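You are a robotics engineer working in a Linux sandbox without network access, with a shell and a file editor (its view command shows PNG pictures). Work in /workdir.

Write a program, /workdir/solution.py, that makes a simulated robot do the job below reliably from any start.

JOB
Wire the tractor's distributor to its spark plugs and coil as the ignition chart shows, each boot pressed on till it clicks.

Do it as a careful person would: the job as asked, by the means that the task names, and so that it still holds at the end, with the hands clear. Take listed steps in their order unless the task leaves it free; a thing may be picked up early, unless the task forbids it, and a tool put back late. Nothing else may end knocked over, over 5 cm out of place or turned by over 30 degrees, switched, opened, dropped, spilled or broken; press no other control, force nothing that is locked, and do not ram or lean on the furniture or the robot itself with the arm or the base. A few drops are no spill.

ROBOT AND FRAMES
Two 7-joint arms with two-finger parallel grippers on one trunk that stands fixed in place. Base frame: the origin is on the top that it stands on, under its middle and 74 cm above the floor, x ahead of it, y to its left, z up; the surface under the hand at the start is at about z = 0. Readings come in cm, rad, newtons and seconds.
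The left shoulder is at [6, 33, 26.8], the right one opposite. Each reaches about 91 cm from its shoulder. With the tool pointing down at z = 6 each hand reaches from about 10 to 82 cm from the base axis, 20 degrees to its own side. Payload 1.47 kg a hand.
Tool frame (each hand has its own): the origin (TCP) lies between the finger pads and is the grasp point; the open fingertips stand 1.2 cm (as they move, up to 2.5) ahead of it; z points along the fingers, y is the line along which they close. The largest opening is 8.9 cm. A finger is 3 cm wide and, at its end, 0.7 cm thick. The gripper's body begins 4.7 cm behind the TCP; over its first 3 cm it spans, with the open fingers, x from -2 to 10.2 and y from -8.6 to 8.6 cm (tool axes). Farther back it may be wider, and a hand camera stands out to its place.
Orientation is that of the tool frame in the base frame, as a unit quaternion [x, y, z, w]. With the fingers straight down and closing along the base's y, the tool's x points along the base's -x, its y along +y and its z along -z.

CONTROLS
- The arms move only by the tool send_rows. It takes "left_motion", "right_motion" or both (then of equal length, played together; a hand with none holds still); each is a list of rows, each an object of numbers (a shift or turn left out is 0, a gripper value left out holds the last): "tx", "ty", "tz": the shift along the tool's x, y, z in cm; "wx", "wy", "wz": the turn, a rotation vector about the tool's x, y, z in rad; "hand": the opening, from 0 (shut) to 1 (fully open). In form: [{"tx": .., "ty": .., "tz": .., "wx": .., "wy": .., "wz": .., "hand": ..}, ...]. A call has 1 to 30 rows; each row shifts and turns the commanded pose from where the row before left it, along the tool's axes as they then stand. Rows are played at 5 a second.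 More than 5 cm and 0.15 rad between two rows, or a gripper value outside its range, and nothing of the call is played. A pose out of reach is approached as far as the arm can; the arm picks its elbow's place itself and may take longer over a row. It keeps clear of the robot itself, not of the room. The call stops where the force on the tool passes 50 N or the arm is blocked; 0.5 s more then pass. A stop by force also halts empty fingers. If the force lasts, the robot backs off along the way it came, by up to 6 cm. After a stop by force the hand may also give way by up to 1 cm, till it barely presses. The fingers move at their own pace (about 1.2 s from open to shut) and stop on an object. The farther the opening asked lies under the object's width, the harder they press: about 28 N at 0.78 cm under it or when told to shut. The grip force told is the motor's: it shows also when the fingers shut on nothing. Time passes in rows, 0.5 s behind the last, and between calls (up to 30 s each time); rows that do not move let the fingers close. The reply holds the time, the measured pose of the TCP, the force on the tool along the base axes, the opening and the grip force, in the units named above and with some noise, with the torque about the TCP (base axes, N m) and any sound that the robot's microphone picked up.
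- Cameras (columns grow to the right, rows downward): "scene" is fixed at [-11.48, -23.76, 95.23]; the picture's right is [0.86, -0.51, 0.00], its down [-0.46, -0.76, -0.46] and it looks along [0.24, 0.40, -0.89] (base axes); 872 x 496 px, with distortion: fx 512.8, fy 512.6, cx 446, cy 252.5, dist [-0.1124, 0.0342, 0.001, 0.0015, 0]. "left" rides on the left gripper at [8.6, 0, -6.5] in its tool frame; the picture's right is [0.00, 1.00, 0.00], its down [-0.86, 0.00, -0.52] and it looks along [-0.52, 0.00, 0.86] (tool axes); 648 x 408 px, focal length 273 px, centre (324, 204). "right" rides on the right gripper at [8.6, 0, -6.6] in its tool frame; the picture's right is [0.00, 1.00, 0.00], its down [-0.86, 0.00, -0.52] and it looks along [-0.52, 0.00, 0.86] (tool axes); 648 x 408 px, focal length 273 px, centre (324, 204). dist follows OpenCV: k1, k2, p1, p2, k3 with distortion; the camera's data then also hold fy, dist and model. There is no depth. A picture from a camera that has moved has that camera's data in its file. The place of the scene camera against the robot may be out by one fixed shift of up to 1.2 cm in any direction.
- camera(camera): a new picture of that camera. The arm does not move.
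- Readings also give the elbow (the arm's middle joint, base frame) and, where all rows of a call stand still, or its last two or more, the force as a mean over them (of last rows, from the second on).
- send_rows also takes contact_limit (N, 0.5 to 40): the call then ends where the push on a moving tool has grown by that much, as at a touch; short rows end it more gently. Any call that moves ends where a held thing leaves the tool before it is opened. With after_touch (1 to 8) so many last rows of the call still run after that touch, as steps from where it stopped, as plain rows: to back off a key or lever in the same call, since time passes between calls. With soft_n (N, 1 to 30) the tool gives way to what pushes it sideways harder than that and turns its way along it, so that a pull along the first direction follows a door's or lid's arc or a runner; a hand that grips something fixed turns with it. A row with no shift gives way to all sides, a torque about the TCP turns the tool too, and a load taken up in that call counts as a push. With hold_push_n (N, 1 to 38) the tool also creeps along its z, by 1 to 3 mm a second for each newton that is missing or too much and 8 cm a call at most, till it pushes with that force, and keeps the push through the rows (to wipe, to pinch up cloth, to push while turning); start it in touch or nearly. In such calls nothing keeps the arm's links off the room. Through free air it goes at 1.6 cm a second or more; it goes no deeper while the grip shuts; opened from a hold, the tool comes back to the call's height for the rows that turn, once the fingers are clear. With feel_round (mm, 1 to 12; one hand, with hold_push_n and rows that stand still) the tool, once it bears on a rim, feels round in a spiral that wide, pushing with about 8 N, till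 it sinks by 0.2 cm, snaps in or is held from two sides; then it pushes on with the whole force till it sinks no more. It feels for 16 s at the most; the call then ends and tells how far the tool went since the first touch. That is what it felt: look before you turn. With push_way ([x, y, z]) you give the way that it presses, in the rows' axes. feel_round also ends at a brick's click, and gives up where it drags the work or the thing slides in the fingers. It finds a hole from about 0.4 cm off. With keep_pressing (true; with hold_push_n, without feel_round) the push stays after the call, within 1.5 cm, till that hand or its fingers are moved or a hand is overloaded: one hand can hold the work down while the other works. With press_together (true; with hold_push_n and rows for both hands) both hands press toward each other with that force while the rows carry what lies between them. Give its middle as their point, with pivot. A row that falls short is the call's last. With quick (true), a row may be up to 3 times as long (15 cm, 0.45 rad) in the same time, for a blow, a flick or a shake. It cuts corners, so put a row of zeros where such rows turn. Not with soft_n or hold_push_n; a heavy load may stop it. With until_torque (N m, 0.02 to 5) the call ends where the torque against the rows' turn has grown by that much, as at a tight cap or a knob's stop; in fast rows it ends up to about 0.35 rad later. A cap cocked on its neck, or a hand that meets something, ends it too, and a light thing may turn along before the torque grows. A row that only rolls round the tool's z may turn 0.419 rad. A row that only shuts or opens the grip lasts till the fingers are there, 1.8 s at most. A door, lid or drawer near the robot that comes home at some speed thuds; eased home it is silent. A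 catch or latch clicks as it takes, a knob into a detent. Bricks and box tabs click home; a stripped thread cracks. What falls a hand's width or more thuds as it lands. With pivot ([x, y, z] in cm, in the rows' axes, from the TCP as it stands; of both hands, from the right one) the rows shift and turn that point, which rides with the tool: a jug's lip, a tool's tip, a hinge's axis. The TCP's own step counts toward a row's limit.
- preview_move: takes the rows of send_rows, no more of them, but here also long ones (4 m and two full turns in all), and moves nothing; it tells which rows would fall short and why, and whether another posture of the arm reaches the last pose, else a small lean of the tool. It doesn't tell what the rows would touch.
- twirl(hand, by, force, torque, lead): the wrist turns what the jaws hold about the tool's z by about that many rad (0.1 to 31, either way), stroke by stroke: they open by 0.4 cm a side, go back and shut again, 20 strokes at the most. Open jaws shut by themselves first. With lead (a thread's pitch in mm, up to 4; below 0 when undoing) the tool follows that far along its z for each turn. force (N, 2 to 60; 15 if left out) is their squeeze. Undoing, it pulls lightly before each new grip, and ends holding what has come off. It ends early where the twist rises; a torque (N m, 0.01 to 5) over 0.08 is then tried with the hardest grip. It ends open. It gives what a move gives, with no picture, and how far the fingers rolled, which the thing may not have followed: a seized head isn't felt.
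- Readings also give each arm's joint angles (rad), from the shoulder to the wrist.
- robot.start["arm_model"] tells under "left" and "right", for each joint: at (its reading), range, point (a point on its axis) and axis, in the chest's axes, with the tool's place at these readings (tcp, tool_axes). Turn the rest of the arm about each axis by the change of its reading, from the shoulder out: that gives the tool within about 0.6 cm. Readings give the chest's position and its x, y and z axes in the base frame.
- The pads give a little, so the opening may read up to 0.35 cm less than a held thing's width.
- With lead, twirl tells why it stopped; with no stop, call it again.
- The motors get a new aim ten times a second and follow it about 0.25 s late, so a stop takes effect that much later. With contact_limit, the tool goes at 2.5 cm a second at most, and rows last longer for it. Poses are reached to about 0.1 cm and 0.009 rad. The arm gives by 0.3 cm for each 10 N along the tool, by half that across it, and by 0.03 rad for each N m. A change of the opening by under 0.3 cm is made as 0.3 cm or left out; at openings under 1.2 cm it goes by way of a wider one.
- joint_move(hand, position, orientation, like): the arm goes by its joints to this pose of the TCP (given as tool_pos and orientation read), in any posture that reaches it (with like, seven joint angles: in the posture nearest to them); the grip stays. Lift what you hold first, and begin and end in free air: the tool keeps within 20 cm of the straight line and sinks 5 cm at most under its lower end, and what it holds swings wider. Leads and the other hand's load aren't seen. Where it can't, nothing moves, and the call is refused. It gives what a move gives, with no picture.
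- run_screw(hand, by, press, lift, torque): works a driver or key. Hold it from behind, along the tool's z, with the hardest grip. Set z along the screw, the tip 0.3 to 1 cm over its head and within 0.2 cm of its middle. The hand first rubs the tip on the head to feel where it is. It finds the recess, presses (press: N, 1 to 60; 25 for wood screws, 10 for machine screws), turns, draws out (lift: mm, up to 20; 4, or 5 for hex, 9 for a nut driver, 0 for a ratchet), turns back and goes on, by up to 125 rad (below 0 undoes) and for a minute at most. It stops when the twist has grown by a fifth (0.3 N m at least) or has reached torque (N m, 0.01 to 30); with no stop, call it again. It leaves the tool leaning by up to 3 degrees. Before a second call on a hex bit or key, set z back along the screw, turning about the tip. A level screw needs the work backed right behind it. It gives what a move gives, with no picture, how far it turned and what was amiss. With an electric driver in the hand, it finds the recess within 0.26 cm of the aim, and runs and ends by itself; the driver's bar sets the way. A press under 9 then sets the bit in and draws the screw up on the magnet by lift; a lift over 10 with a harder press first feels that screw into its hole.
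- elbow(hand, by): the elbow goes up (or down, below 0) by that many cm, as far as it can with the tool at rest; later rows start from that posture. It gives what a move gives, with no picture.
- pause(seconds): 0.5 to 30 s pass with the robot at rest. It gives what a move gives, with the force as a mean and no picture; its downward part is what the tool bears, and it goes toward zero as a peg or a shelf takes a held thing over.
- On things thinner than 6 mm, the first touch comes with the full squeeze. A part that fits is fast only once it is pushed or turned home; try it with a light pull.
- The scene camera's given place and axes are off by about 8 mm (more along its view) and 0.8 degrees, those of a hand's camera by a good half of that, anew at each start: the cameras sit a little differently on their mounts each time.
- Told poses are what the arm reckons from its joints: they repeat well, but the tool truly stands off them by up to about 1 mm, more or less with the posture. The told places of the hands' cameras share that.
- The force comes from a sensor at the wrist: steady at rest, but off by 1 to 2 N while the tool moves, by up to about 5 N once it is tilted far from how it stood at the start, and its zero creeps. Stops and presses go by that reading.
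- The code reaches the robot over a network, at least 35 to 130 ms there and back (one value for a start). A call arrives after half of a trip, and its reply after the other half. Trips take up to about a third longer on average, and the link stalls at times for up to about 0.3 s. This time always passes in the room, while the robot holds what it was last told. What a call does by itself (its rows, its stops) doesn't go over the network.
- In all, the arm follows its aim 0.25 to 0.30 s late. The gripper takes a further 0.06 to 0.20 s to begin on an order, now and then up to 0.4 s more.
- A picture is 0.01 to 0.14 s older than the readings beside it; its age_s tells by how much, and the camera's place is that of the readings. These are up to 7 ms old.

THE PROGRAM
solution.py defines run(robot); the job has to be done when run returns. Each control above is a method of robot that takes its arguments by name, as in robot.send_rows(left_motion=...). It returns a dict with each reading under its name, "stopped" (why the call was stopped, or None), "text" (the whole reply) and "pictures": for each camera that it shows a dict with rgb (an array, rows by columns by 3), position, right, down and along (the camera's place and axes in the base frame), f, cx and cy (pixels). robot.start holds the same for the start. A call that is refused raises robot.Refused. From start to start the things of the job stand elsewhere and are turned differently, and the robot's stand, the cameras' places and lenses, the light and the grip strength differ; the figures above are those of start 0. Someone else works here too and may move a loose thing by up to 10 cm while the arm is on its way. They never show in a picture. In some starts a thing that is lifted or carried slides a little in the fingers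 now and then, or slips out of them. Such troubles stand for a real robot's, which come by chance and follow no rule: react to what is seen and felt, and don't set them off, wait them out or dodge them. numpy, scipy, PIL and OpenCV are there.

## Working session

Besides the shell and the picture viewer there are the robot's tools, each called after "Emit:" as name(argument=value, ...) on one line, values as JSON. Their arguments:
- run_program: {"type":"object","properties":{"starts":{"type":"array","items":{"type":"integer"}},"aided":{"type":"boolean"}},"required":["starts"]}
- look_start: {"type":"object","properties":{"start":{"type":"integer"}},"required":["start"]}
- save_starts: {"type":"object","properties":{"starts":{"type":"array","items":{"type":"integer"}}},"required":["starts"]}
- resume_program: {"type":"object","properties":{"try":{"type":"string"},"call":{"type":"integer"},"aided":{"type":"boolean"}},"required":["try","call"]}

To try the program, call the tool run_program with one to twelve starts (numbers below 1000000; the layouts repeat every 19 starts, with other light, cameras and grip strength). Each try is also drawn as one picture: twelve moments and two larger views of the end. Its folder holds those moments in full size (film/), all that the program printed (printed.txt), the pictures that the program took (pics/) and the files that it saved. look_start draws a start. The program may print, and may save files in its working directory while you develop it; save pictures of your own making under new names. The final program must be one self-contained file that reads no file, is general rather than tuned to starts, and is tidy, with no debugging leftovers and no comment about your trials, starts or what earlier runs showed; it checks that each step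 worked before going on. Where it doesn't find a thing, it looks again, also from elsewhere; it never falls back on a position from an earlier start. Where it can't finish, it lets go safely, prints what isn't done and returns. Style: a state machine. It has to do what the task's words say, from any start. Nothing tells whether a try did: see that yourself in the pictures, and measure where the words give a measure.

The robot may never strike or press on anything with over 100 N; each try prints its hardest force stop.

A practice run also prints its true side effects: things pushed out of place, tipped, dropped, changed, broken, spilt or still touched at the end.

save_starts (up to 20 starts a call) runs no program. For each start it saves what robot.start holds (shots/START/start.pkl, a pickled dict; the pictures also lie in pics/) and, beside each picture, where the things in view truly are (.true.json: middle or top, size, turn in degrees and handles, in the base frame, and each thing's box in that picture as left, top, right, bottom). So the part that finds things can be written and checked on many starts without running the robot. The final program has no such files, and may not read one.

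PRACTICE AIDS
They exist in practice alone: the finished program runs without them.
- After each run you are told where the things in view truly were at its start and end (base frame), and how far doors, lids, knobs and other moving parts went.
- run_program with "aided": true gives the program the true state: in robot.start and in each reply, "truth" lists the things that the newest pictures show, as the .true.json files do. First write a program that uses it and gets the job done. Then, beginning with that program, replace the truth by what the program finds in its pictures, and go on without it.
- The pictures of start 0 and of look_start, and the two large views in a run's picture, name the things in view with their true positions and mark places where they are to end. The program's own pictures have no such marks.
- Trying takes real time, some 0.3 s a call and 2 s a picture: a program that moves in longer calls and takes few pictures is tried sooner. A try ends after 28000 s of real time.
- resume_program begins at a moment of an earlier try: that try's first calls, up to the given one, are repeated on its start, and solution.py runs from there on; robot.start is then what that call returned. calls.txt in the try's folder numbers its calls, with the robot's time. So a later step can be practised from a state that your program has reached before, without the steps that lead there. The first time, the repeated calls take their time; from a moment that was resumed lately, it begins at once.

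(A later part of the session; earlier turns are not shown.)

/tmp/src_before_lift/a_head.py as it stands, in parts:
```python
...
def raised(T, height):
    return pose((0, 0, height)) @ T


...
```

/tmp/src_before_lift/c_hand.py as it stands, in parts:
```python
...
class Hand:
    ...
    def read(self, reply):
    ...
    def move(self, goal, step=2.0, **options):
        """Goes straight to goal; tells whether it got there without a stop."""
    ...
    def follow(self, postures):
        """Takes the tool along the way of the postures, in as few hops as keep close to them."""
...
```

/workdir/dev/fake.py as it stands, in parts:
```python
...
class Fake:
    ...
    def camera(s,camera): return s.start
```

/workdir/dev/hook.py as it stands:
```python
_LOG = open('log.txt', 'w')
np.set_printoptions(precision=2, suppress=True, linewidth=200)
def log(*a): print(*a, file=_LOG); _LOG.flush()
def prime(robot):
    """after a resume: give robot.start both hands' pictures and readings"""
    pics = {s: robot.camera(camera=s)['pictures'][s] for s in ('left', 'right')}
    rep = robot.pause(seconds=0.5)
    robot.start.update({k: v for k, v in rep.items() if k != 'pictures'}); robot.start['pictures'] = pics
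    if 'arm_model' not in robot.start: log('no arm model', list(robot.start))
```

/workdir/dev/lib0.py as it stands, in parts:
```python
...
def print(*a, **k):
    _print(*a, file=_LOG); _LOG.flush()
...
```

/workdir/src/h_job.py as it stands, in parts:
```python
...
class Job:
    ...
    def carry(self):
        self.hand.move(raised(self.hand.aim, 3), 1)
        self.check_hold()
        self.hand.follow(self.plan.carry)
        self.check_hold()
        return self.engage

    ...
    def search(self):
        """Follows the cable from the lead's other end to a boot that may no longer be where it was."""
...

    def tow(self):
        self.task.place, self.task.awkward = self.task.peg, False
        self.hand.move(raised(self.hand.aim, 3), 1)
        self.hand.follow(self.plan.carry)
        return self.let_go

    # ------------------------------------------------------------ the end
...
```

```bash
cd /workdir && cut -c1-250 runs/044_start115/log.txt | head -40; sed -n 260,300p runs/044_start115/calls.txt | tr '\n' ';'
```

```text
#0 t=0 choose 
#0 t=0 search tower 3
     trace 4 n 24 from [20.18 15.54  9.81] to [33.61 41.85  2.68] true ([33.5, 42.2, 2.1], -113.0, 57)
     trace 6 n 24 from [20.18 15.54  9.81] to [34.02 41.35  3.33] true ([33.5, 42.2, 2.1], -113.0, 57)
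#14 t=369 pinch tower 3
     trace 6 n 9 from [20.18  6.54  9.78] to [10.96 15.77 10.85] true ([10.0, 17.0, 9.7], -44.0, 1)
     trace 6 n 24 from [ 1.64 53.13  2.7 ] to [31.61 52.66  4.04] true ([33.0, 53.0, 2.7], 179.0, 0)
     trace 6 n 24 from [ 1.57 59.15  2.7 ] to [30.89 59.52  3.38] true ([33.0, 59.0, 2.7], 180.0, 0)
     trace 6 n 21 from [  1.12 -15.91   2.7 ] to [20.35  1.15 15.15] true ([20.5, 6.1, 9.9], -51.0, 0)
     plan left away tilt 25 lean 0 outlet -105 psi -110..-105 mid [26. 39. 17.]
   #20 send_rows touch heard None
#22 t=387 tow tower 3
   #25 joint_move stopped (left hand): the force on the tool passed its limit at 50 N (the readings are from heard None
   TROUBLE the left arm was stopped on its way
#25 t=391 let_go tower 3
   #26 send_rows touch heard None
#26 t=392 withdraw tower 3
#30 t=399 choose tower 3
#30 t=399 search tower 3
     trace 4 n 24 from [20.18 15.54  9.81] to [31.89 43.97  2.94] true ([31.3, 44.1, 2.1], -94.0, 57)
     trace 6 n 24 from [20.18 15.54  9.81] to [31.97 43.76  3.03] true ([31.3, 44.1, 2.1], -94.0, 57)
#44 t=418 locate tower 3
     find_boot 4 ('[29.98 43.75  0.77] yaw -94 lean [41. 25.]', array([31.3 , 44.21,  2.14]), 'true', ([31.3, 44.1, 2.1], -94.0, 57))
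#50 t=426 prepare tower 3
     plan left toward tilt 25 lean 13 outlet -15 psi 69..165 mid [20. 26. 19.]
#50 t=426 grasp tower 3
     find_boot 5 ('[30.   43.75  0.77] yaw -95 lean [41. 25.]', array([31.32, 44.21,  2.14]), 'true', ([31.3, 44.1, 2.1], -94.0, 57))
   #58 send_rows touch heard None
   TROUBLE the fingers met something beside the boot
#58 t=439 withdraw tower 3
#63 t=447 choose tower 3
#63 t=447 search tower 3
     trace 4 n 24 from [20.18 15.54  9.81] to [32.04 43.88  3.09] true ([31.5, 44.0, 2.1], -96.0, 55)
     trace 6 n 24 from [20.18 15.54  9.81] to [32.28 43.72  3.42] true ([31.5, 44.0, 2.1], -96.0, 55)
#77 t=465 pinch tower 3
     trace 6 n 14 from [20.18  6.54  9.78] to [24.01 -8.19 -0.27] true ([33.0, -16.0, 2.7], -180.0, 0)
     trace 6 n 24 from [ 1.64 53.13  2.7 ] to [31.47 52.48  4.67] true ([33.0, 53.0, 2.7], 179.0, 0)
     trace 6 n 24 from [ 1.57 59.15  2.7 ] to [31.61 57.97  5.1 ] true ([33.0, 59.0, 2.7], 180.0, 0)
     trace 6 n 1 from [  1.12 -15.91   2.7 ] to [  3.51 -17.67   2.25] true ([2.0, -16.0, 2.7], 0.0, 0)
     no plan left
260 349.8 s send_rows;261 349.9 s camera;262 350.1 s camera;263 351.2 s pause;264 353.2 s joint_move;265 354.6 s joint_move;266 354.7 s camera;267 356.5 s joint_move;268 356.6 s camera;269 359.3 s joint_move;270 359.4 s camera;271 362.5 s joint_move;272 362.6 s camera;273 365.4 s joint_move;274 365.5 s camera;275 367.2 s joint_move;276 369.2 s joint_move;277 369.3 s camera;278 375.0 s joint_move;279 376.5 s joint_move;280 378.8 s joint_move;281 379.8 s send_rows;282 381.0 s joint_move;283 384.8 s send_rows;284 385.6 s send_rows;285 387.2 s send_rows;286 388.5 s send_rows;287 389.5 s joint_move;288 390.9 s joint_move;289 392.0 s send_rows;290 393.5 s send_rows;291 394.7 s send_rows;292 395.9 s joint_move;293 399.1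 s joint_move;294 400.8 s joint_move;295 403.1 s joint_move;296 403.2 s camera;297 405.0 s joint_move;298 405.1 s camera;299 407.7 s joint_move;300 407.8 s camera;
```

```bash
cd /workdir && cat > solution.py <<'EOF'
import numpy as np
def run(robot):
    s = robot.start
    for k in s:
        if k.startswith('left') or k in ('stopped',): print(k, s[k])
    robot.camera(camera='left'); robot.camera(camera='scene')
EOF
python3 - <<'EOF'
import json,glob
for f in sorted(glob.glob('/workdir/runs/044_start115/pics/*'))[:6]: print(f)
EOF
ls runs/044_start115/film
```

```text
/workdir/runs/044_start115/pics/299_left.json
/workdir/runs/044_start115/pics/299_left.png
/workdir/runs/044_start115/pics/300_right.json
/workdir/runs/044_start115/pics/300_right.png
/workdir/runs/044_start115/pics/304_left.json
/workdir/runs/044_start115/pics/304_left.png
00_348s.png
01_367s.png
02_387s.png
03_408s.png
04_431s.png
05_455s.png
06_455s.png
07_479s.png
08_505s.png
09_532s.png
10_561s.png
11_567s.png
```

Emit:
resume_program(try="044_start115", call=287, aided=true)

```text
start 115: the program ran to its end; ended at 390 s after 2 calls; force stops 0; side effects: ht lead is still touched; picture: runs/045_start115/film.png
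truly, at the start (base frame, cm): orange ignition lead middle [17.5, 59.0, 1.5]; orange lead boot middle [2.0, 59.0, 2.7], turned 0.0 degrees; orange lead boot middle [33.0, 59.0, 2.7], turned 180.0 degrees; orange ignition lead middle [17.5, 53.0, 1.5]; orange lead boot middle [2.0, 53.0, 2.7], turned 0.0 degrees; orange lead boot middle [33.0, 53.0, 2.7], turned 180.0 degrees; orange ignition lead middle [17.5, 47.0, 1.5]; orange lead boot middle [2.0, 47.0, 2.7], turned 0.0 degrees; orange lead boot middle [33.0, 47.0, 2.7], turned 180.0 degrees; orange ignition lead middle [17.5, -10.0, 1.5]; orange lead boot middle [2.0, -10.0, 2.7], turned 0.0 degrees; orange lead boot middle [33.0, -10.0, 2.7], turned -180.0 degrees; blue ignition lead middle [17.5, -16.0, 1.5]; blue lead boot middle [2.0, -16.0, 2.7], turned 0.0 degrees; blue lead boot middle [33.0, -16.0, 2.7], turned -180.0 degrees; ignition chart middle [44.5, 20.2, 13.3], turned -96.0 degrees
truly, at the end (base frame, cm): orange ignition lead middle [17.5, 59.0, 1.5]; orange lead boot middle [2.0, 59.0, 2.7], turned 0.0 degrees; orange lead boot middle [33.0, 59.0, 2.7], turned 180.0 degrees; orange ignition lead middle [17.5, 53.1, 1.5]; orange lead boot middle [2.0, 53.0, 2.7], turned 0.0 degrees; orange lead boot middle [33.0, 53.0, 2.7], turned 179.0 degrees; orange ignition lead middle [25.8, 31.1, 12.1]; orange lead boot middle [20.4, 16.0, 9.9], turned 67.0 degrees; orange lead boot middle [29.1, 44.4, 7.9], turned -86.0 degrees; orange ignition lead middle [19.8, 6.4, 8.6]; orange lead boot middle [20.5, 6.1, 9.9], turned -51.0 degrees; orange lead boot middle [10.0, 17.0, 9.7], turned -44.0 degrees; blue ignition lead middle [17.5, -16.0, 1.5]; blue lead boot middle [2.0, -16.0, 2.7], turned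 0.0 degrees; blue lead boot middle [33.0, -16.0, 2.7], turned -180.0 degrees; ignition chart middle [44.5, 20.2, 13.3], turned -96.0 degrees
stopped None
left_tool_pos [26.31, 38.85, 17.33]
left_orientation [0.773, 0.595, -0.173, 0.132]
left_wrist_force [0.1, -1.1, -1.0]
left_wrist_torque [0.08, -0.01, 0.0]
left_width 0.65
left_gripper_force 27.6
left_joint angles [-0.67, -0.6, 0.073, 2.728, 0.323, 1.374, 0.574]
left_elbow [-3.39, 25.1, 53.89]
```

Emit:
resume_program(try="044_start115", call=288, aided=true)

```text
start 115: the program ran to its end; ended at 391 s after 2 calls; force stops 1, the hardest at 50 N; side effects: ht lead is still touched; picture: runs/046_start115/film.png
truly, at the start (base frame, cm): orange ignition lead middle [17.5, 59.0, 1.5]; orange lead boot middle [2.0, 59.0, 2.7], turned 0.0 degrees; orange lead boot middle [33.0, 59.0, 2.7], turned 180.0 degrees; orange ignition lead middle [17.5, 53.0, 1.5]; orange lead boot middle [2.0, 53.0, 2.7], turned 0.0 degrees; orange lead boot middle [33.0, 53.0, 2.7], turned 180.0 degrees; orange ignition lead middle [17.5, 47.0, 1.5]; orange lead boot middle [2.0, 47.0, 2.7], turned 0.0 degrees; orange lead boot middle [33.0, 47.0, 2.7], turned 180.0 degrees; orange ignition lead middle [17.5, -10.0, 1.5]; orange lead boot middle [2.0, -10.0, 2.7], turned 0.0 degrees; orange lead boot middle [33.0, -10.0, 2.7], turned -180.0 degrees; blue ignition lead middle [17.5, -16.0, 1.5]; blue lead boot middle [2.0, -16.0, 2.7], turned 0.0 degrees; blue lead boot middle [33.0, -16.0, 2.7], turned -180.0 degrees; ignition chart middle [44.5, 20.2, 13.3], turned -96.0 degrees
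truly, at the end (base frame, cm): orange ignition lead middle [17.5, 59.0, 1.5]; orange lead boot middle [2.0, 59.0, 2.7], turned 0.0 degrees; orange lead boot middle [33.0, 59.0, 2.7], turned 180.0 degrees; orange ignition lead middle [17.5, 53.1, 1.5]; orange lead boot middle [2.0, 53.0, 2.7], turned 0.0 degrees; orange lead boot middle [33.0, 53.0, 2.7], turned 179.0 degrees; orange ignition lead middle [26.6, 30.7, 8.1]; orange lead boot middle [20.4, 16.0, 9.9], turned 67.0 degrees; orange lead boot middle [30.7, 44.5, 1.8], turned -81.0 degrees; orange ignition lead middle [19.8, 6.4, 8.6]; orange lead boot middle [20.5, 6.1, 9.9], turned -51.0 degrees; orange lead boot middle [10.0, 17.0, 9.7], turned -44.0 degrees; blue ignition lead middle [17.5, -16.0, 1.5]; blue lead boot middle [2.0, -16.0, 2.7], turned 0.0 degrees; blue lead boot middle [33.0, -16.0, 2.7], turned -180.0 degrees; ignition chart middle [44.5, 20.2, 13.3], turned -96.0 degrees
stopped stopped (left hand): the force on the tool passed its limit at 50 N (the readings are from after the stop); the commanded pose is now the measured one
left_tool_pos [26.59, 38.94, 10.08]
left_orientation [0.772, 0.594, -0.18, 0.135]
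left_wrist_force [0.3, -0.6, 3.6]
left_wrist_torque [0.02, -0.01, 0.02]
left_width 0.65
left_gripper_force 27.6
left_joint angles [-0.651, -0.407, 0.086, 2.824, 0.37, 1.103, 0.501]
left_elbow [0.91, 28.5, 55.79]
```

```bash
cd /workdir && python3 - <<'EOF'
def rep(p,a,b):
    s=open(p).read(); assert s.count(a)==1,(p,a,s.count(a)); open(p,'w').write(s.replace(a,b))
rep('src/h_job.py','''    def tow(self):
        self.task.place, self.task.awkward = self.task.peg, False
        self.hand.move(raised(self.hand.aim, 3), 1)
        self.hand.follow(self.plan.carry)
''','''    def tow(self):
        """Takes the cable to above its clearing; it stays high, as what lies below is only found by touch."""
        self.task.place, self.task.awkward = self.task.peg, False
        self.hand.move(raised(self.hand.aim, 3), 1)
        self.hand.follow(self.plan.carry[:-1])
''')
EOF
python3 dev/mkres.py 041_start115 260 "tower 3"
```

```text
(no output)
```

Emit:
resume_program(try="041_start115", call=260, aided=true)

```text
start 115: the program ran to its end; ended at 565 s after 139 calls; force stops 0; side effects: none; picture: runs/047_start115/film.png
truly, at the start (base frame, cm): orange ignition lead middle [17.5, 59.0, 1.5]; orange lead boot middle [2.0, 59.0, 2.7], turned 0.0 degrees; orange lead boot middle [33.0, 59.0, 2.7], turned 180.0 degrees; orange ignition lead middle [17.5, 53.0, 1.5]; orange lead boot middle [2.0, 53.0, 2.7], turned 0.0 degrees; orange lead boot middle [33.0, 53.0, 2.7], turned 180.0 degrees; orange ignition lead middle [17.5, 47.0, 1.5]; orange lead boot middle [2.0, 47.0, 2.7], turned 0.0 degrees; orange lead boot middle [33.0, 47.0, 2.7], turned 180.0 degrees; orange ignition lead middle [17.5, -10.0, 1.5]; orange lead boot middle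 [2.0, -10.0, 2.7], turned 0.0 degrees; orange lead boot middle [33.0, -10.0, 2.7], turned -180.0 degrees; blue ignition lead middle [17.5, -16.0, 1.5]; blue lead boot middle [2.0, -16.0, 2.7], turned 0.0 degrees; blue lead boot middle [33.0, -16.0, 2.7], turned -180.0 degrees; ignition chart middle [44.5, 20.2, 13.3], turned -96.0 degrees
truly, at the end (base frame, cm): orange ignition lead middle [17.5, 59.0, 1.5]; orange lead boot middle [2.0, 59.0, 2.7], turned 0.0 degrees; orange lead boot middle [33.0, 59.0, 2.7], turned 180.0 degrees; orange ignition lead middle [17.5, 53.1, 1.5]; orange lead boot middle [2.0, 53.0, 2.7], turned 0.0 degrees; orange ignition lead middle [21.2, 21.7, 9.0]; orange lead boot middle [20.4, 16.0, 9.9], turned 67.0 degrees; orange lead boot middle [10.1, 22.5, 9.7], turned -14.0 degrees; orange ignition lead middle [19.8, 6.4, 8.6]; orange lead boot middle [20.5, 6.1, 9.9], turned -51.0 degrees; orange lead boot middle [10.0, 17.0, 9.7], turned -44.0 degrees; blue ignition lead middle [17.5, -16.0, 1.5]; blue lead boot middle [2.0, -16.0, 2.7], turned 0.0 degrees; blue lead boot middle [33.0, -16.0, 2.7], turned -180.0 degrees; ignition chart middle [44.5, 20.2, 13.3], turned -96.0 degrees
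grasp tower 3 the fingers met something beside the boo
Not done: there is no boot on plug 2, tower 2, plug 1, tower 1, the coil, the centre tower. time 564.9 calls 136
```

```bash
cd /workdir && cat dev/mk.sh && sh dev/mk.sh && python3 - <<'EOF'
import ast,re,collections
s=open('/workdir/solution.py').read(); t=ast.parse(s)
loads=collections.Counter(); stores=collections.Counter()
for n in ast.walk(t):
    if isinstance(n,ast.Name): (loads if isinstance(n.ctx,ast.Load) else stores)[n.id]+=1
    elif isinstance(n,ast.Attribute): (loads if isinstance(n.ctx,ast.Load) else stores)[n.attr]+=1
    elif isinstance(n,(ast.FunctionDef,ast.ClassDef)): stores[n.name]+=1
    elif isinstance(n,ast.arg): stores[n.arg]+=1
    elif isinstance(n,ast.alias): stores[(n.asname or n.name).split('.')[0]]+=1
print('never read:',[k for k in stores if not loads[k]])
import builtins
names={n.id for n in ast.walk(t) if isinstance(n,ast.Name) and isinstance(n.ctx,ast.Load)}
print('undefined:',[k for k in names if not stores[k] and not hasattr(builtins,k)])
print('lines',s.count('\n'),'longest',max(map(len,s.split('\n'))))
print([l for l in s.split('\n') if re.search(r'\bopen\(|truth|pickle|log\(|print\(|import |TODO|debug|trial|start \d|imwrite|\.save',l)])
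EOF
tail -c 200 solution.py | cat -A | tail -5
```

```text
cd /workdir; cat src/*.py > solution.py; if [ "$1" = s0 ]; then cat dev/hook.py >> solution.py; elif [ -n "$1" ]; then cat dev/hook.py dev/spy.py dev/$1.py >> solution.py; fi
never read: ['__init__', '_']
undefined: ['trouble']
lines 1504 longest 120
['import collections', 'import functools', 'import itertools', 'import math', 'from dataclasses import dataclass', 'import cv2', 'import numpy as np', 'from numpy.linalg import inv, norm', 'from scipy import ndimage', 'from scipy.optimize import least_squares, linear_sum_assignment', 'from scipy.spatial.transform import Rotation', '    trials = []', '        trials += [(fixed + rough + rank / 2, grip, lean, seat, tools) for rank, (rough, tools) in enumerate(ways[:5])]', '    for fixed, grip, lean, seat, tools in sorted(trials, key=lambda trial: trial[0]):', "            print(f'{state.__name__}: {trouble}')", '    print(job.report())']
        except (Trouble, robot.Refused, ValueError, IndexError, cv2.error) as trouble:$
            print(f'{state.__name__}: {trouble}')$
            state = job.recover(state)$
    print(job.report())$
```

```bash
cd /workdir && sed -i 's/\btrials\b/picks/g; s/lambda trial: trial\[0\]/lambda pick: pick[0]/' src/g_plan.py && sh dev/mk.sh && grep -n "picks\b" solution.py | cut -c1-140 && python3 -c "import runpy; print(runpy.run_path('/workdir/solution.py')['run'])" && md5sum solution.py && cp solution.py /workdir/dev/final_candidate.py
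```

```text
271:        picks = [total.argmin()]
273:            picks.insert(0, link[picks[0]])
274:        return np.array([q[i] for q, i in zip(layers, picks)][onward:]), total.min()
1115:    picks = []
1119:        picks += [(fixed + rough + rank / 2, grip, lean, seat, tools) for rank, (rough, tools) in enumerate(ways[:5])]
1121:    for fixed, grip, lean, seat, tools in sorted(picks, key=lambda pick: pick[0]):
<function run at 0x7fa530861580>
801a40880eef80b4e38acc30b9380ccf  solution.py
```

Emit:
run_program(starts=[200,201,202,203,204,205,206,207,208,209,210,211], aided=false)

```text
start 200: the program ran to its end; ended at 659 s after 523 calls; force stops 0; side effects: none; picture: runs/048_start200/film.png
truly, at the start (base frame, cm): orange ignition lead middle [17.5, 59.0, 1.5]; orange lead boot middle [2.0, 59.0, 2.7], turned 0.0 degrees; orange lead boot middle [33.0, 59.0, 2.7], turned 180.0 degrees; orange ignition lead middle [17.5, 53.0, 1.5]; orange lead boot middle [2.0, 53.0, 2.7], turned 0.0 degrees; orange lead boot middle [33.0, 53.0, 2.7], turned 180.0 degrees; orange ignition lead middle [17.5, 47.0, 1.5]; orange lead boot middle [2.0, 47.0, 2.7], turned 0.0 degrees; orange lead boot middle [33.0, 47.0, 2.7], turned 180.0 degrees; orange ignition lead middle [17.5, -10.0, 1.5]; orange lead boot middle [2.0, -10.0, 2.7], turned 0.0 degrees; orange lead boot middle [33.0, -10.0, 2.7], turned -180.0 degrees; blue ignition lead middle [17.5, -16.0, 1.5]; blue lead boot middle [2.0, -16.0, 2.7], turned 0.0 degrees; blue lead boot middle [33.0, -16.0, 2.7], turned -180.0 degrees; ignition chart middle [48.6, 27.1, 13.3], turned -85.0 degrees
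truly, at the end (base frame, cm): orange ignition lead middle [19.0, 28.4, 11.6]; orange lead boot middle [20.4, 33.9, 9.9], turned 61.0 degrees; orange lead boot middle [4.8, 22.9, 9.7], turned 30.0 degrees; orange ignition lead middle [16.3, 24.0, 11.2]; orange lead boot middle [20.4, 24.9, 9.9], turned 66.0 degrees; orange lead boot middle [4.8, 17.2, 9.7], turned -26.0 degrees; orange ignition lead middle [21.2, 25.1, 9.1]; orange lead boot middle [20.4, 16.0, 9.9], turned 66.0 degrees; orange lead boot middle [9.9, 23.1, 9.7], turned 59.0 degrees; orange ignition lead middle [20.1, 7.4, 11.6]; orange lead boot middle [20.5, 6.1, 9.9], turned -52.0 degrees; orange lead boot middle [10.0, 17.0, 9.7], turned -47.0 degrees; blue ignition lead middle [14.6, 8.2, 12.2]; blue lead boot middle [9.4, 2.7, 11.1], turned -34.0 degrees; blue lead boot middle [7.0, 19.6, 9.7], turned -86.0 degrees
press: the boot does not click
All ten boots have clicked home.

start 201: the program ran to its end; ended at 564 s after 448 calls; force stops 0; side effects: none; picture: runs/048_start201/film.png
truly, at the start (base frame, cm): orange ignition lead middle [17.5, 59.0, 1.5]; orange lead boot middle [2.0, 59.0, 2.7], turned 0.0 degrees; orange lead boot middle [33.0, 59.0, 2.7], turned 180.0 degrees; orange ignition lead middle [17.5, 53.0, 1.5]; orange lead boot middle [2.0, 53.0, 2.7], turned 0.0 degrees; orange lead boot middle [33.0, 53.0, 2.7], turned 180.0 degrees; orange ignition lead middle [17.5, 47.0, 1.5]; orange lead boot middle [2.0, 47.0, 2.7], turned 0.0 degrees; orange lead boot middle [33.0, 47.0, 2.7], turned 180.0 degrees; orange ignition lead middle [17.5, -10.0, 1.5]; orange lead boot middle [33.0, -10.0, 2.7], turned -180.0 degrees; blue ignition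 lead middle [17.5, -16.0, 1.5]; blue lead boot middle [33.0, -16.0, 2.7], turned -180.0 degrees; ignition chart middle [52.0, 21.7, 13.3], turned -81.0 degrees
truly, at the end (base frame, cm): orange ignition lead middle [18.9, 28.3, 11.6]; orange lead boot middle [20.4, 33.9, 9.9], turned 62.0 degrees; orange lead boot middle [4.8, 22.9, 9.8], turned 32.0 degrees; orange ignition lead middle [16.3, 23.4, 10.7]; orange lead boot middle [20.4, 24.9, 9.9], turned 65.0 degrees; orange lead boot middle [4.8, 17.2, 9.7], turned -25.0 degrees; orange ignition lead middle [19.2, 26.1, 9.8]; orange lead boot middle [20.4, 16.0, 9.9], turned 67.0 degrees; orange lead boot middle [9.8, 23.0, 9.7], turned 62.0 degrees; orange ignition lead middle [21.7, 8.8, 10.7]; orange lead boot middle [20.5, 6.1, 9.9], turned -52.0 degrees; orange lead boot middle [9.7, 16.9, 9.7], turned -75.0 degrees; blue ignition lead middle [15.1, 8.7, 11.9]; blue lead boot middle [9.4, 2.7, 11.1], turned -38.0 degrees; blue lead boot middle [7.0, 19.5, 9.7], turned -88.0 degrees
All ten boots have clicked home.

start 202: the program ran to its end; ended at 568 s after 455 calls; force stops 0; side effects: none; picture: runs/048_start202/film.png
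truly, at the start (base frame, cm): orange ignition lead middle [17.5, 59.0, 1.5]; orange lead boot middle [2.0, 59.0, 2.7], turned 0.0 degrees; orange lead boot middle [33.0, 59.0, 2.7], turned 180.0 degrees; orange ignition lead middle [17.5, 53.0, 1.5]; orange lead boot middle [2.0, 53.0, 2.7], turned 0.0 degrees; orange lead boot middle [33.0, 53.0, 2.7], turned 180.0 degrees; orange ignition lead middle [17.5, 47.0, 1.5]; orange lead boot middle [2.0, 47.0, 2.7], turned 0.0 degrees; orange lead boot middle [33.0, 47.0, 2.7], turned 180.0 degrees; orange ignition lead middle [17.5, -10.0, 1.5]; orange lead boot middle [2.0, -10.0, 2.7], turned 0.0 degrees; orange lead boot middle [33.0, -10.0, 2.7], turned -180.0 degrees; blue ignition lead middle [17.5, -16.0, 1.5]; blue lead boot middle [2.0, -16.0, 2.7], turned 0.0 degrees; blue lead boot middle [33.0, -16.0, 2.7], turned -180.0 degrees; ignition chart middle [42.3, 20.2, 13.3], turned -93.0 degrees
truly, at the end (base frame, cm): orange ignition lead middle [18.9, 28.3, 11.7]; orange lead boot middle [20.4, 33.9, 9.9], turned 62.0 degrees; orange lead boot middle [4.8, 22.8, 9.7], turned 30.0 degrees; orange ignition lead middle [16.4, 23.3, 10.2]; orange lead boot middle [20.4, 24.9, 9.9], turned 65.0 degrees; orange lead boot middle [4.8, 17.2, 9.7], turned -24.0 degrees; orange ignition lead middle [21.4, 25.0, 9.2]; orange lead boot middle [20.4, 16.0, 9.9], turned 67.0 degrees; orange lead boot middle [9.9, 23.1, 9.7], turned 57.0 degrees; orange ignition lead middle [21.9, 9.2, 10.6]; orange lead boot middle [20.5, 6.1, 9.9], turned -50.0 degrees; orange lead boot middle [9.8, 16.9, 9.7], turned -72.0 degrees; blue ignition lead middle [15.1, 8.6, 11.8]; blue lead boot middle [9.4, 2.7, 11.1], turned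 -39.0 degrees; blue lead boot middle [7.0, 19.5, 9.7], turned -87.0 degrees
All ten boots have clicked home.

start 203: the program ran to its end; ended at 597 s after 453 calls; force stops 0; side effects: none; picture: runs/048_start203/film.png
truly, at the start (base frame, cm): orange ignition lead middle [17.5, 59.0, 1.5]; orange lead boot middle [2.0, 59.0, 2.7], turned 0.0 degrees; orange lead boot middle [33.0, 59.0, 2.7], turned 180.0 degrees; orange ignition lead middle [17.5, 53.0, 1.5]; orange lead boot middle [2.0, 53.0, 2.7], turned 0.0 degrees; orange lead boot middle [33.0, 53.0, 2.7], turned 180.0 degrees; orange ignition lead middle [17.5, 47.0, 1.5]; orange lead boot middle [2.0, 47.0, 2.7], turned 0.0 degrees; orange lead boot middle [33.0, 47.0, 2.7], turned 180.0 degrees; orange ignition lead middle [17.5, -10.0, 1.5]; orange lead boot middle [2.0, -10.0, 2.7], turned 0.0 degrees; orange lead boot middle [33.0, -10.0, 2.7], turned -180.0 degrees; blue ignition lead middle [17.5, -16.0, 1.5]; blue lead boot middle [2.0, -16.0, 2.7], turned 0.0 degrees; blue lead boot middle [33.0, -16.0, 2.7], turned -180.0 degrees; ignition chart middle [47.5, 19.7, 13.3], turned -89.0 degrees
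truly, at the end (base frame, cm): orange ignition lead middle [18.9, 28.3, 11.7]; orange lead boot middle [20.4, 33.9, 9.9], turned 62.0 degrees; orange lead boot middle [4.8, 22.9, 9.7], turned 30.0 degrees; orange ignition lead middle [16.3, 23.5, 10.6]; orange lead boot middle [20.4, 25.0, 9.9], turned 66.0 degrees; orange lead boot middle [4.8, 17.2, 9.7], turned -24.0 degrees; orange ignition lead middle [18.7, 25.9, 9.4]; orange lead boot middle [20.4, 16.0, 9.9], turned 68.0 degrees; orange lead boot middle [9.8, 23.0, 9.7], turned 61.0 degrees; orange ignition lead middle [21.7, 8.9, 10.7]; orange lead boot middle [20.5, 6.1, 9.9], turned -50.0 degrees; orange lead boot middle [9.7, 16.9, 9.7], turned -75.0 degrees; blue ignition lead middle [15.1, 8.6, 11.8]; blue lead boot middle [9.4, 2.7, 11.1], turned -38.0 degrees; blue lead boot middle [7.0, 19.6, 9.7], turned -89.0 degrees
All ten boots have clicked home.

start 204: the program ran to its end; ended at 597 s after 447 calls; force stops 0; side effects: none; picture: runs/048_start204/film.png
truly, at the start (base frame, cm): orange ignition lead middle [17.5, 59.0, 1.5]; orange lead boot middle [2.0, 59.0, 2.7], turned 0.0 degrees; orange lead boot middle [33.0, 59.0, 2.7], turned 180.0 degrees; orange ignition lead middle [17.5, 53.0, 1.5]; orange lead boot middle [2.0, 53.0, 2.7], turned 0.0 degrees; orange lead boot middle [33.0, 53.0, 2.7], turned 180.0 degrees; orange ignition lead middle [17.5, 47.0, 1.5]; orange lead boot middle [2.0, 47.0, 2.7], turned 0.0 degrees; orange lead boot middle [33.0, 47.0, 2.7], turned 180.0 degrees; orange ignition lead middle [17.5, -10.0, 1.5]; orange lead boot middle [33.0, -10.0, 2.7], turned -180.0 degrees; blue ignition lead middle [17.5, -16.0, 1.5];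 blue lead boot middle [2.0, -16.0, 2.7], turned 0.0 degrees; blue lead boot middle [33.0, -16.0, 2.7], turned -180.0 degrees; ignition chart middle [52.9, 27.6, 13.3], turned -80.0 degrees
truly, at the end (base frame, cm): orange ignition lead middle [18.9, 28.3, 11.6]; orange lead boot middle [20.4, 33.9, 9.9], turned 62.0 degrees; orange lead boot middle [4.8, 22.9, 9.7], turned 31.0 degrees; orange ignition lead middle [16.3, 23.4, 10.2]; orange lead boot middle [20.4, 24.9, 9.9], turned 66.0 degrees; orange lead boot middle [4.8, 17.2, 9.7], turned -24.0 degrees; orange ignition lead middle [19.2, 26.0, 9.9]; orange lead boot middle [20.4, 16.0, 9.9], turned 67.0 degrees; orange lead boot middle [9.9, 23.0, 9.7], turned 56.0 degrees; orange ignition lead middle [22.0, 9.4, 10.6]; orange lead boot middle [20.5, 6.1, 9.9], turned -49.0 degrees; orange lead boot middle [9.8, 16.9, 9.7], turned -70.0 degrees; blue ignition lead middle [15.1, 8.8, 11.9]; blue lead boot middle [9.4, 2.7, 11.1], turned -38.0 degrees; blue lead boot middle [7.0, 19.6, 9.7], turned -87.0 degrees
All ten boots have clicked home.

start 205: the program ran to its end; ended at 565 s after 448 calls; force stops 0; side effects: none; picture: runs/048_start205/film.png
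truly, at the start (base frame, cm): orange ignition lead middle [17.5, 59.0, 1.5]; orange lead boot middle [2.0, 59.0, 2.7], turned 0.0 degrees; orange lead boot middle [33.0, 59.0, 2.7], turned 180.0 degrees; orange ignition lead middle [17.5, 53.0, 1.5]; orange lead boot middle [2.0, 53.0, 2.7], turned 0.0 degrees; orange lead boot middle [33.0, 53.0, 2.7], turned 180.0 degrees; orange ignition lead middle [17.5, 47.0, 1.5]; orange lead boot middle [2.0, 47.0, 2.7], turned 0.0 degrees; orange lead boot middle [33.0, 47.0, 2.7], turned 180.0 degrees; orange ignition lead middle [17.5, -10.0, 1.5]; orange lead boot middle [2.0, -10.0, 2.7], turned 0.0 degrees; orange lead boot middle [33.0, -10.0, 2.7], turned -180.0 degrees; blue ignition lead middle [17.5, -16.0, 1.5]; blue lead boot middle [2.0, -16.0, 2.7], turned 0.0 degrees; blue lead boot middle [33.0, -16.0, 2.7], turned -180.0 degrees; ignition chart middle [52.5, 26.0, 13.3], turned -101.0 degrees
truly, at the end (base frame, cm): orange ignition lead middle [19.0, 28.2, 11.5]; orange lead boot middle [20.4, 33.9, 9.9], turned 62.0 degrees; orange lead boot middle [4.8, 22.9, 9.7], turned 30.0 degrees; orange ignition lead middle [16.2, 23.4, 10.6]; orange lead boot middle [20.4, 25.0, 9.9], turned 66.0 degrees; orange lead boot middle [4.8, 17.2, 9.7], turned -25.0 degrees; orange ignition lead middle [19.2, 26.1, 9.8]; orange lead boot middle [20.4, 16.0, 9.9], turned 67.0 degrees; orange lead boot middle [9.8, 23.0, 9.7], turned 61.0 degrees; orange ignition lead middle [21.7, 8.8, 10.7]; orange lead boot middle [20.5, 6.1, 9.9], turned -51.0 degrees; orange lead boot middle [9.7, 16.8, 9.7], turned -75.0 degrees; blue ignition lead middle [15.1, 8.6, 11.8]; blue lead boot middle [9.4, 2.7, 11.1], turned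 -38.0 degrees; blue lead boot middle [7.0, 19.6, 9.7], turned -88.0 degrees
All ten boots have clicked home.

start 206: the program ran to its end; ended at 593 s after 471 calls; force stops 0; side effects: none; picture: runs/048_start206/film.png
truly, at the start (base frame, cm): orange ignition lead middle [17.5, 59.0, 1.5]; orange lead boot middle [2.0, 59.0, 2.7], turned 0.0 degrees; orange lead boot middle [33.0, 59.0, 2.7], turned 180.0 degrees; orange ignition lead middle [17.5, 53.0, 1.5]; orange lead boot middle [2.0, 53.0, 2.7], turned 0.0 degrees; orange lead boot middle [33.0, 53.0, 2.7], turned 180.0 degrees; orange ignition lead middle [17.5, 47.0, 1.5]; orange lead boot middle [2.0, 47.0, 2.7], turned 0.0 degrees; orange lead boot middle [33.0, 47.0, 2.7], turned 180.0 degrees; orange ignition lead middle [17.5, -10.0, 1.5]; orange lead boot middle [2.0, -10.0, 2.7], turned 0.0 degrees; orange lead boot middle [33.0, -10.0, 2.7], turned -180.0 degrees; blue ignition lead middle [17.5, -16.0, 1.5]; blue lead boot middle [2.0, -16.0, 2.7], turned 0.0 degrees; blue lead boot middle [33.0, -16.0, 2.7], turned -180.0 degrees; ignition chart middle [52.1, 25.0, 13.3], turned -103.0 degrees
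truly, at the end (base frame, cm): orange ignition lead middle [18.9, 28.3, 11.5]; orange lead boot middle [20.4, 34.0, 9.9], turned 62.0 degrees; orange lead boot middle [4.8, 22.9, 9.7], turned 31.0 degrees; orange ignition lead middle [16.4, 23.5, 11.0]; orange lead boot middle [20.4, 24.9, 9.9], turned 64.0 degrees; orange lead boot middle [4.8, 17.2, 9.7], turned -24.0 degrees; orange ignition lead middle [19.0, 26.0, 9.6]; orange lead boot middle [20.4, 16.0, 9.9], turned 67.0 degrees; orange lead boot middle [9.8, 23.1, 9.7], turned 60.0 degrees; orange ignition lead middle [21.8, 8.9, 10.8]; orange lead boot middle [20.5, 6.1, 9.9], turned -51.0 degrees; orange lead boot middle [9.7, 16.9, 9.7], turned -73.0 degrees; blue ignition lead middle [15.0, 8.4, 11.8]; blue lead boot middle [9.4, 2.7, 11.1], turned -38.0 degrees; blue lead boot middle [7.0, 19.6, 9.7], turned -86.0 degrees
All ten boots have clicked home.

start 207: the program ran to its end; ended at 575 s after 455 calls; force stops 0; side effects: none; picture: runs/048_start207/film.png
truly, at the start (base frame, cm): orange ignition lead middle [17.5, 59.0, 1.5]; orange lead boot middle [2.0, 59.0, 2.7], turned 0.0 degrees; orange lead boot middle [33.0, 59.0, 2.7], turned 180.0 degrees; orange ignition lead middle [17.5, 53.0, 1.5]; orange lead boot middle [2.0, 53.0, 2.7], turned 0.0 degrees; orange lead boot middle [33.0, 53.0, 2.7], turned 180.0 degrees; orange ignition lead middle [17.5, 47.0, 1.5]; orange lead boot middle [2.0, 47.0, 2.7], turned 0.0 degrees; orange lead boot middle [33.0, 47.0, 2.7], turned 180.0 degrees; orange ignition lead middle [17.5, -10.0, 1.5]; orange lead boot middle [2.0, -10.0, 2.7], turned 0.0 degrees; orange lead boot middle [33.0, -10.0, 2.7], turned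 -180.0 degrees; blue ignition lead middle [17.5, -16.0, 1.5]; blue lead boot middle [2.0, -16.0, 2.7], turned 0.0 degrees; blue lead boot middle [33.0, -16.0, 2.7], turned -180.0 degrees; ignition chart middle [45.6, 15.6, 13.3], turned -106.0 degrees
truly, at the end (base frame, cm): orange ignition lead middle [18.9, 28.1, 11.5]; orange lead boot middle [20.4, 33.9, 9.9], turned 62.0 degrees; orange lead boot middle [4.8, 22.9, 9.7], turned 31.0 degrees; orange ignition lead middle [16.3, 23.8, 10.9]; orange lead boot middle [20.4, 25.0, 9.9], turned 66.0 degrees; orange lead boot middle [4.8, 17.2, 9.7], turned -25.0 degrees; orange ignition lead middle [18.8, 26.0, 9.6]; orange lead boot middle [20.4, 16.0, 9.9], turned 67.0 degrees; orange lead boot middle [9.8, 23.0, 9.7], turned 63.0 degrees; orange ignition lead middle [22.4, 9.7, 9.9]; orange lead boot middle [20.5, 6.1, 9.9], turned -50.0 degrees; orange lead boot middle [9.9, 16.9, 9.7], turned -59.0 degrees; blue ignition lead middle [15.0, 8.6, 12.0]; blue lead boot middle [9.4, 2.7, 11.2], turned -38.0 degrees; blue lead boot middle [7.0, 19.6, 9.7], turned -89.0 degrees
All ten boots have clicked home.

start 208: the program ran to its end; ended at 571 s after 447 calls; force stops 0; side effects: none; picture: runs/048_start208/film.png
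truly, at the start (base frame, cm): orange ignition lead middle [17.5, 59.0, 1.5]; orange lead boot middle [2.0, 59.0, 2.7], turned 0.0 degrees; orange lead boot middle [33.0, 59.0, 2.7], turned 180.0 degrees; orange ignition lead middle [17.5, 53.0, 1.5]; orange lead boot middle [2.0, 53.0, 2.7], turned 0.0 degrees; orange lead boot middle [33.0, 53.0, 2.7], turned 180.0 degrees; orange ignition lead middle [17.5, 47.0, 1.5]; orange lead boot middle [2.0, 47.0, 2.7], turned 0.0 degrees; orange lead boot middle [33.0, 47.0, 2.7], turned 180.0 degrees; orange ignition lead middle [17.5, -10.0, 1.5]; orange lead boot middle [33.0, -10.0, 2.7], turned -180.0 degrees; blue ignition lead middle [17.5, -16.0, 1.5]; blue lead boot middle [2.0, -16.0, 2.7], turned 0.0 degrees; blue lead boot middle [33.0, -16.0, 2.7], turned -180.0 degrees; ignition chart middle [51.3, 18.9, 13.3], turned -81.0 degrees
truly, at the end (base frame, cm): orange ignition lead middle [18.9, 28.4, 11.6]; orange lead boot middle [20.4, 33.9, 9.9], turned 63.0 degrees; orange lead boot middle [4.8, 22.9, 9.7], turned 32.0 degrees; orange ignition lead middle [16.3, 23.5, 10.5]; orange lead boot middle [20.4, 25.0, 9.9], turned 65.0 degrees; orange lead boot middle [4.8, 17.2, 9.7], turned -25.0 degrees; orange ignition lead middle [21.3, 25.0, 9.1]; orange lead boot middle [20.4, 16.0, 9.9], turned 67.0 degrees; orange lead boot middle [9.9, 23.0, 9.7], turned 59.0 degrees; orange ignition lead middle [21.6, 8.7, 10.9]; orange lead boot middle [20.5, 6.1, 9.9], turned -51.0 degrees; orange lead boot middle [9.7, 16.9, 9.7], turned -76.0 degrees; blue ignition lead middle [15.0, 8.5, 11.9]; blue lead boot middle [9.4, 2.7, 11.1], turned -39.0 degrees; blue lead boot middle [7.0, 19.6, 9.7], turned -88.0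 degrees
All ten boots have clicked home.

start 209: the program ran to its end; ended at 689 s after 534 calls; force stops 0; side effects: none; picture: runs/048_start209/film.png
truly, at the start (base frame, cm): orange ignition lead middle [17.5, 59.0, 1.5]; orange lead boot middle [2.0, 59.0, 2.7], turned 0.0 degrees; orange lead boot middle [33.0, 59.0, 2.7], turned 180.0 degrees; orange ignition lead middle [17.5, 53.0, 1.5]; orange lead boot middle [2.0, 53.0, 2.7], turned 0.0 degrees; orange lead boot middle [33.0, 53.0, 2.7], turned 180.0 degrees; orange ignition lead middle [17.5, 47.0, 1.5]; orange lead boot middle [2.0, 47.0, 2.7], turned 0.0 degrees; orange lead boot middle [33.0, 47.0, 2.7], turned 180.0 degrees; orange ignition lead middle [17.5, -10.0, 1.5]; orange lead boot middle [2.0, -10.0, 2.7], turned 0.0 degrees; orange lead boot middle [33.0, -10.0, 2.7], turned -180.0 degrees; blue ignition lead middle [17.5, -16.0, 1.5]; blue lead boot middle [2.0, -16.0, 2.7], turned 0.0 degrees; blue lead boot middle [33.0, -16.0, 2.7], turned -180.0 degrees; ignition chart middle [51.2, 26.6, 13.3], turned -80.0 degrees
truly, at the end (base frame, cm): orange ignition lead middle [18.9, 28.4, 11.7]; orange lead boot middle [20.4, 34.0, 9.9], turned 63.0 degrees; orange lead boot middle [4.8, 22.9, 9.7], turned 30.0 degrees; orange ignition lead middle [16.3, 23.4, 10.6]; orange lead boot middle [20.4, 25.0, 9.9], turned 65.0 degrees; orange lead boot middle [4.8, 17.2, 9.7], turned -23.0 degrees; orange ignition lead middle [19.2, 26.1, 9.7]; orange lead boot middle [20.4, 16.0, 9.9], turned 67.0 degrees; orange lead boot middle [9.8, 23.1, 9.7], turned 61.0 degrees; orange ignition lead middle [22.0, 9.3, 10.4]; orange lead boot middle [20.5, 6.1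, 9.9], turned -50.0 degrees; orange lead boot middle [9.8, 16.9, 9.7], turned -73.0 degrees; blue ignition lead middle [15.1, 8.7, 11.9]; blue lead boot middle [9.4, 2.7, 11.1], turned -36.0 degrees; blue lead boot middle [7.0, 19.6, 9.7], turned -88.0 degrees
press: the boot does not click
All ten boots have clicked home.

start 210: the program ran to its end; ended at 567 s after 450 calls; force stops 0; side effects: none; picture: runs/048_start210/film.png
truly, at the start (base frame, cm): orange ignition lead middle [17.5, 59.0, 1.5]; orange lead boot middle [2.0, 59.0, 2.7], turned 0.0 degrees; orange lead boot middle [33.0, 59.0, 2.7], turned 180.0 degrees; orange ignition lead middle [17.5, 53.0, 1.5]; orange lead boot middle [2.0, 53.0, 2.7], turned 0.0 degrees; orange lead boot middle [33.0, 53.0, 2.7], turned 180.0 degrees; orange ignition lead middle [17.5, 47.0, 1.5]; orange lead boot middle [2.0, 47.0, 2.7], turned 0.0 degrees; orange lead boot middle [33.0, 47.0, 2.7], turned 180.0 degrees; orange ignition lead middle [17.5, -10.0, 1.5]; orange lead boot middle [2.0, -10.0, 2.7], turned 0.0 degrees; orange lead boot middle [33.0, -10.0, 2.7], turned -180.0 degrees; blue ignition lead middle [17.5, -16.0, 1.5]; blue lead boot middle [2.0, -16.0, 2.7], turned 0.0 degrees; blue lead boot middle [33.0, -16.0, 2.7], turned -180.0 degrees; ignition chart middle [44.5, 20.2, 13.3], turned -96.0 degrees
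truly, at the end (base frame, cm): orange ignition lead middle [18.9, 28.3, 11.7]; orange lead boot middle [20.4, 33.9, 9.9], turned 62.0 degrees; orange lead boot middle [4.8, 22.9, 9.7], turned 30.0 degrees; orange ignition lead middle [16.3, 23.5, 10.6]; orange lead boot middle [20.4, 24.9, 9.9], turned 66.0 degrees; orange lead boot middle [4.8, 17.2, 9.7], turned -22.0 degrees; orange ignition lead middle [18.7, 25.9, 9.4]; orange lead boot middle [20.4, 16.0, 9.9], turned 67.0 degrees; orange lead boot middle [9.8, 23.1, 9.7], turned 61.0 degrees; orange ignition lead middle [21.7, 8.9, 10.7]; orange lead boot middle [20.5, 6.1, 9.9], turned -51.0 degrees; orange lead boot middle [9.7, 16.9, 9.7], turned -75.0 degrees; blue ignition lead middle [15.2, 8.6, 11.8]; blue lead boot middle [9.4, 2.7, 11.1], turned -37.0 degrees; blue lead boot middle [7.0, 19.6, 9.7], turned -87.0 degrees
All ten boots have clicked home.

start 211: the program ran to its end; ended at 600 s after 484 calls; force stops 0; side effects: none; picture: runs/048_start211/film.png
truly, at the start (base frame, cm): orange ignition lead middle [17.5, 59.0, 1.5]; orange lead boot middle [2.0, 59.0, 2.7], turned 0.0 degrees; orange lead boot middle [33.0, 59.0, 2.7], turned 180.0 degrees; orange ignition lead middle [17.5, 53.0, 1.5]; orange lead boot middle [2.0, 53.0, 2.7], turned 0.0 degrees; orange lead boot middle [33.0, 53.0, 2.7], turned 180.0 degrees; orange ignition lead middle [17.5, 47.0, 1.5]; orange lead boot middle [2.0, 47.0, 2.7], turned 0.0 degrees; orange lead boot middle [33.0, 47.0, 2.7], turned 180.0 degrees; orange ignition lead middle [17.5, -10.0, 1.5]; orange lead boot middle [33.0, -10.0, 2.7], turned -180.0 degrees; blue ignition lead middle [17.5, -16.0, 1.5];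 blue lead boot middle [33.0, -16.0, 2.7], turned -180.0 degrees; ignition chart middle [52.4, 18.1, 13.3], turned -86.0 degrees
truly, at the end (base frame, cm): orange ignition lead middle [18.9, 28.3, 11.5]; orange lead boot middle [20.4, 33.9, 9.9], turned 64.0 degrees; orange lead boot middle [4.8, 22.9, 9.7], turned 31.0 degrees; orange ignition lead middle [16.3, 23.1, 10.2]; orange lead boot middle [20.4, 24.9, 9.9], turned 65.0 degrees; orange lead boot middle [4.8, 17.2, 9.7], turned -28.0 degrees; orange ignition lead middle [21.4, 24.9, 9.3]; orange lead boot middle [20.4, 15.9, 9.9], turned 68.0 degrees; orange lead boot middle [9.9, 23.0, 9.7], turned 57.0 degrees; orange ignition lead middle [21.6, 8.7, 10.7]; orange lead boot middle [20.5, 6.1, 9.9], turned -51.0 degrees; orange lead boot middle [9.7, 16.9, 9.7], turned -77.0 degrees; blue ignition lead middle [15.0, 8.6, 11.9]; blue lead boot middle [9.4, 2.7, 11.1], turned -37.0 degrees; blue lead boot middle [7.0, 19.5, 9.7], turned -90.0 degrees
All ten boots have clicked home.
```

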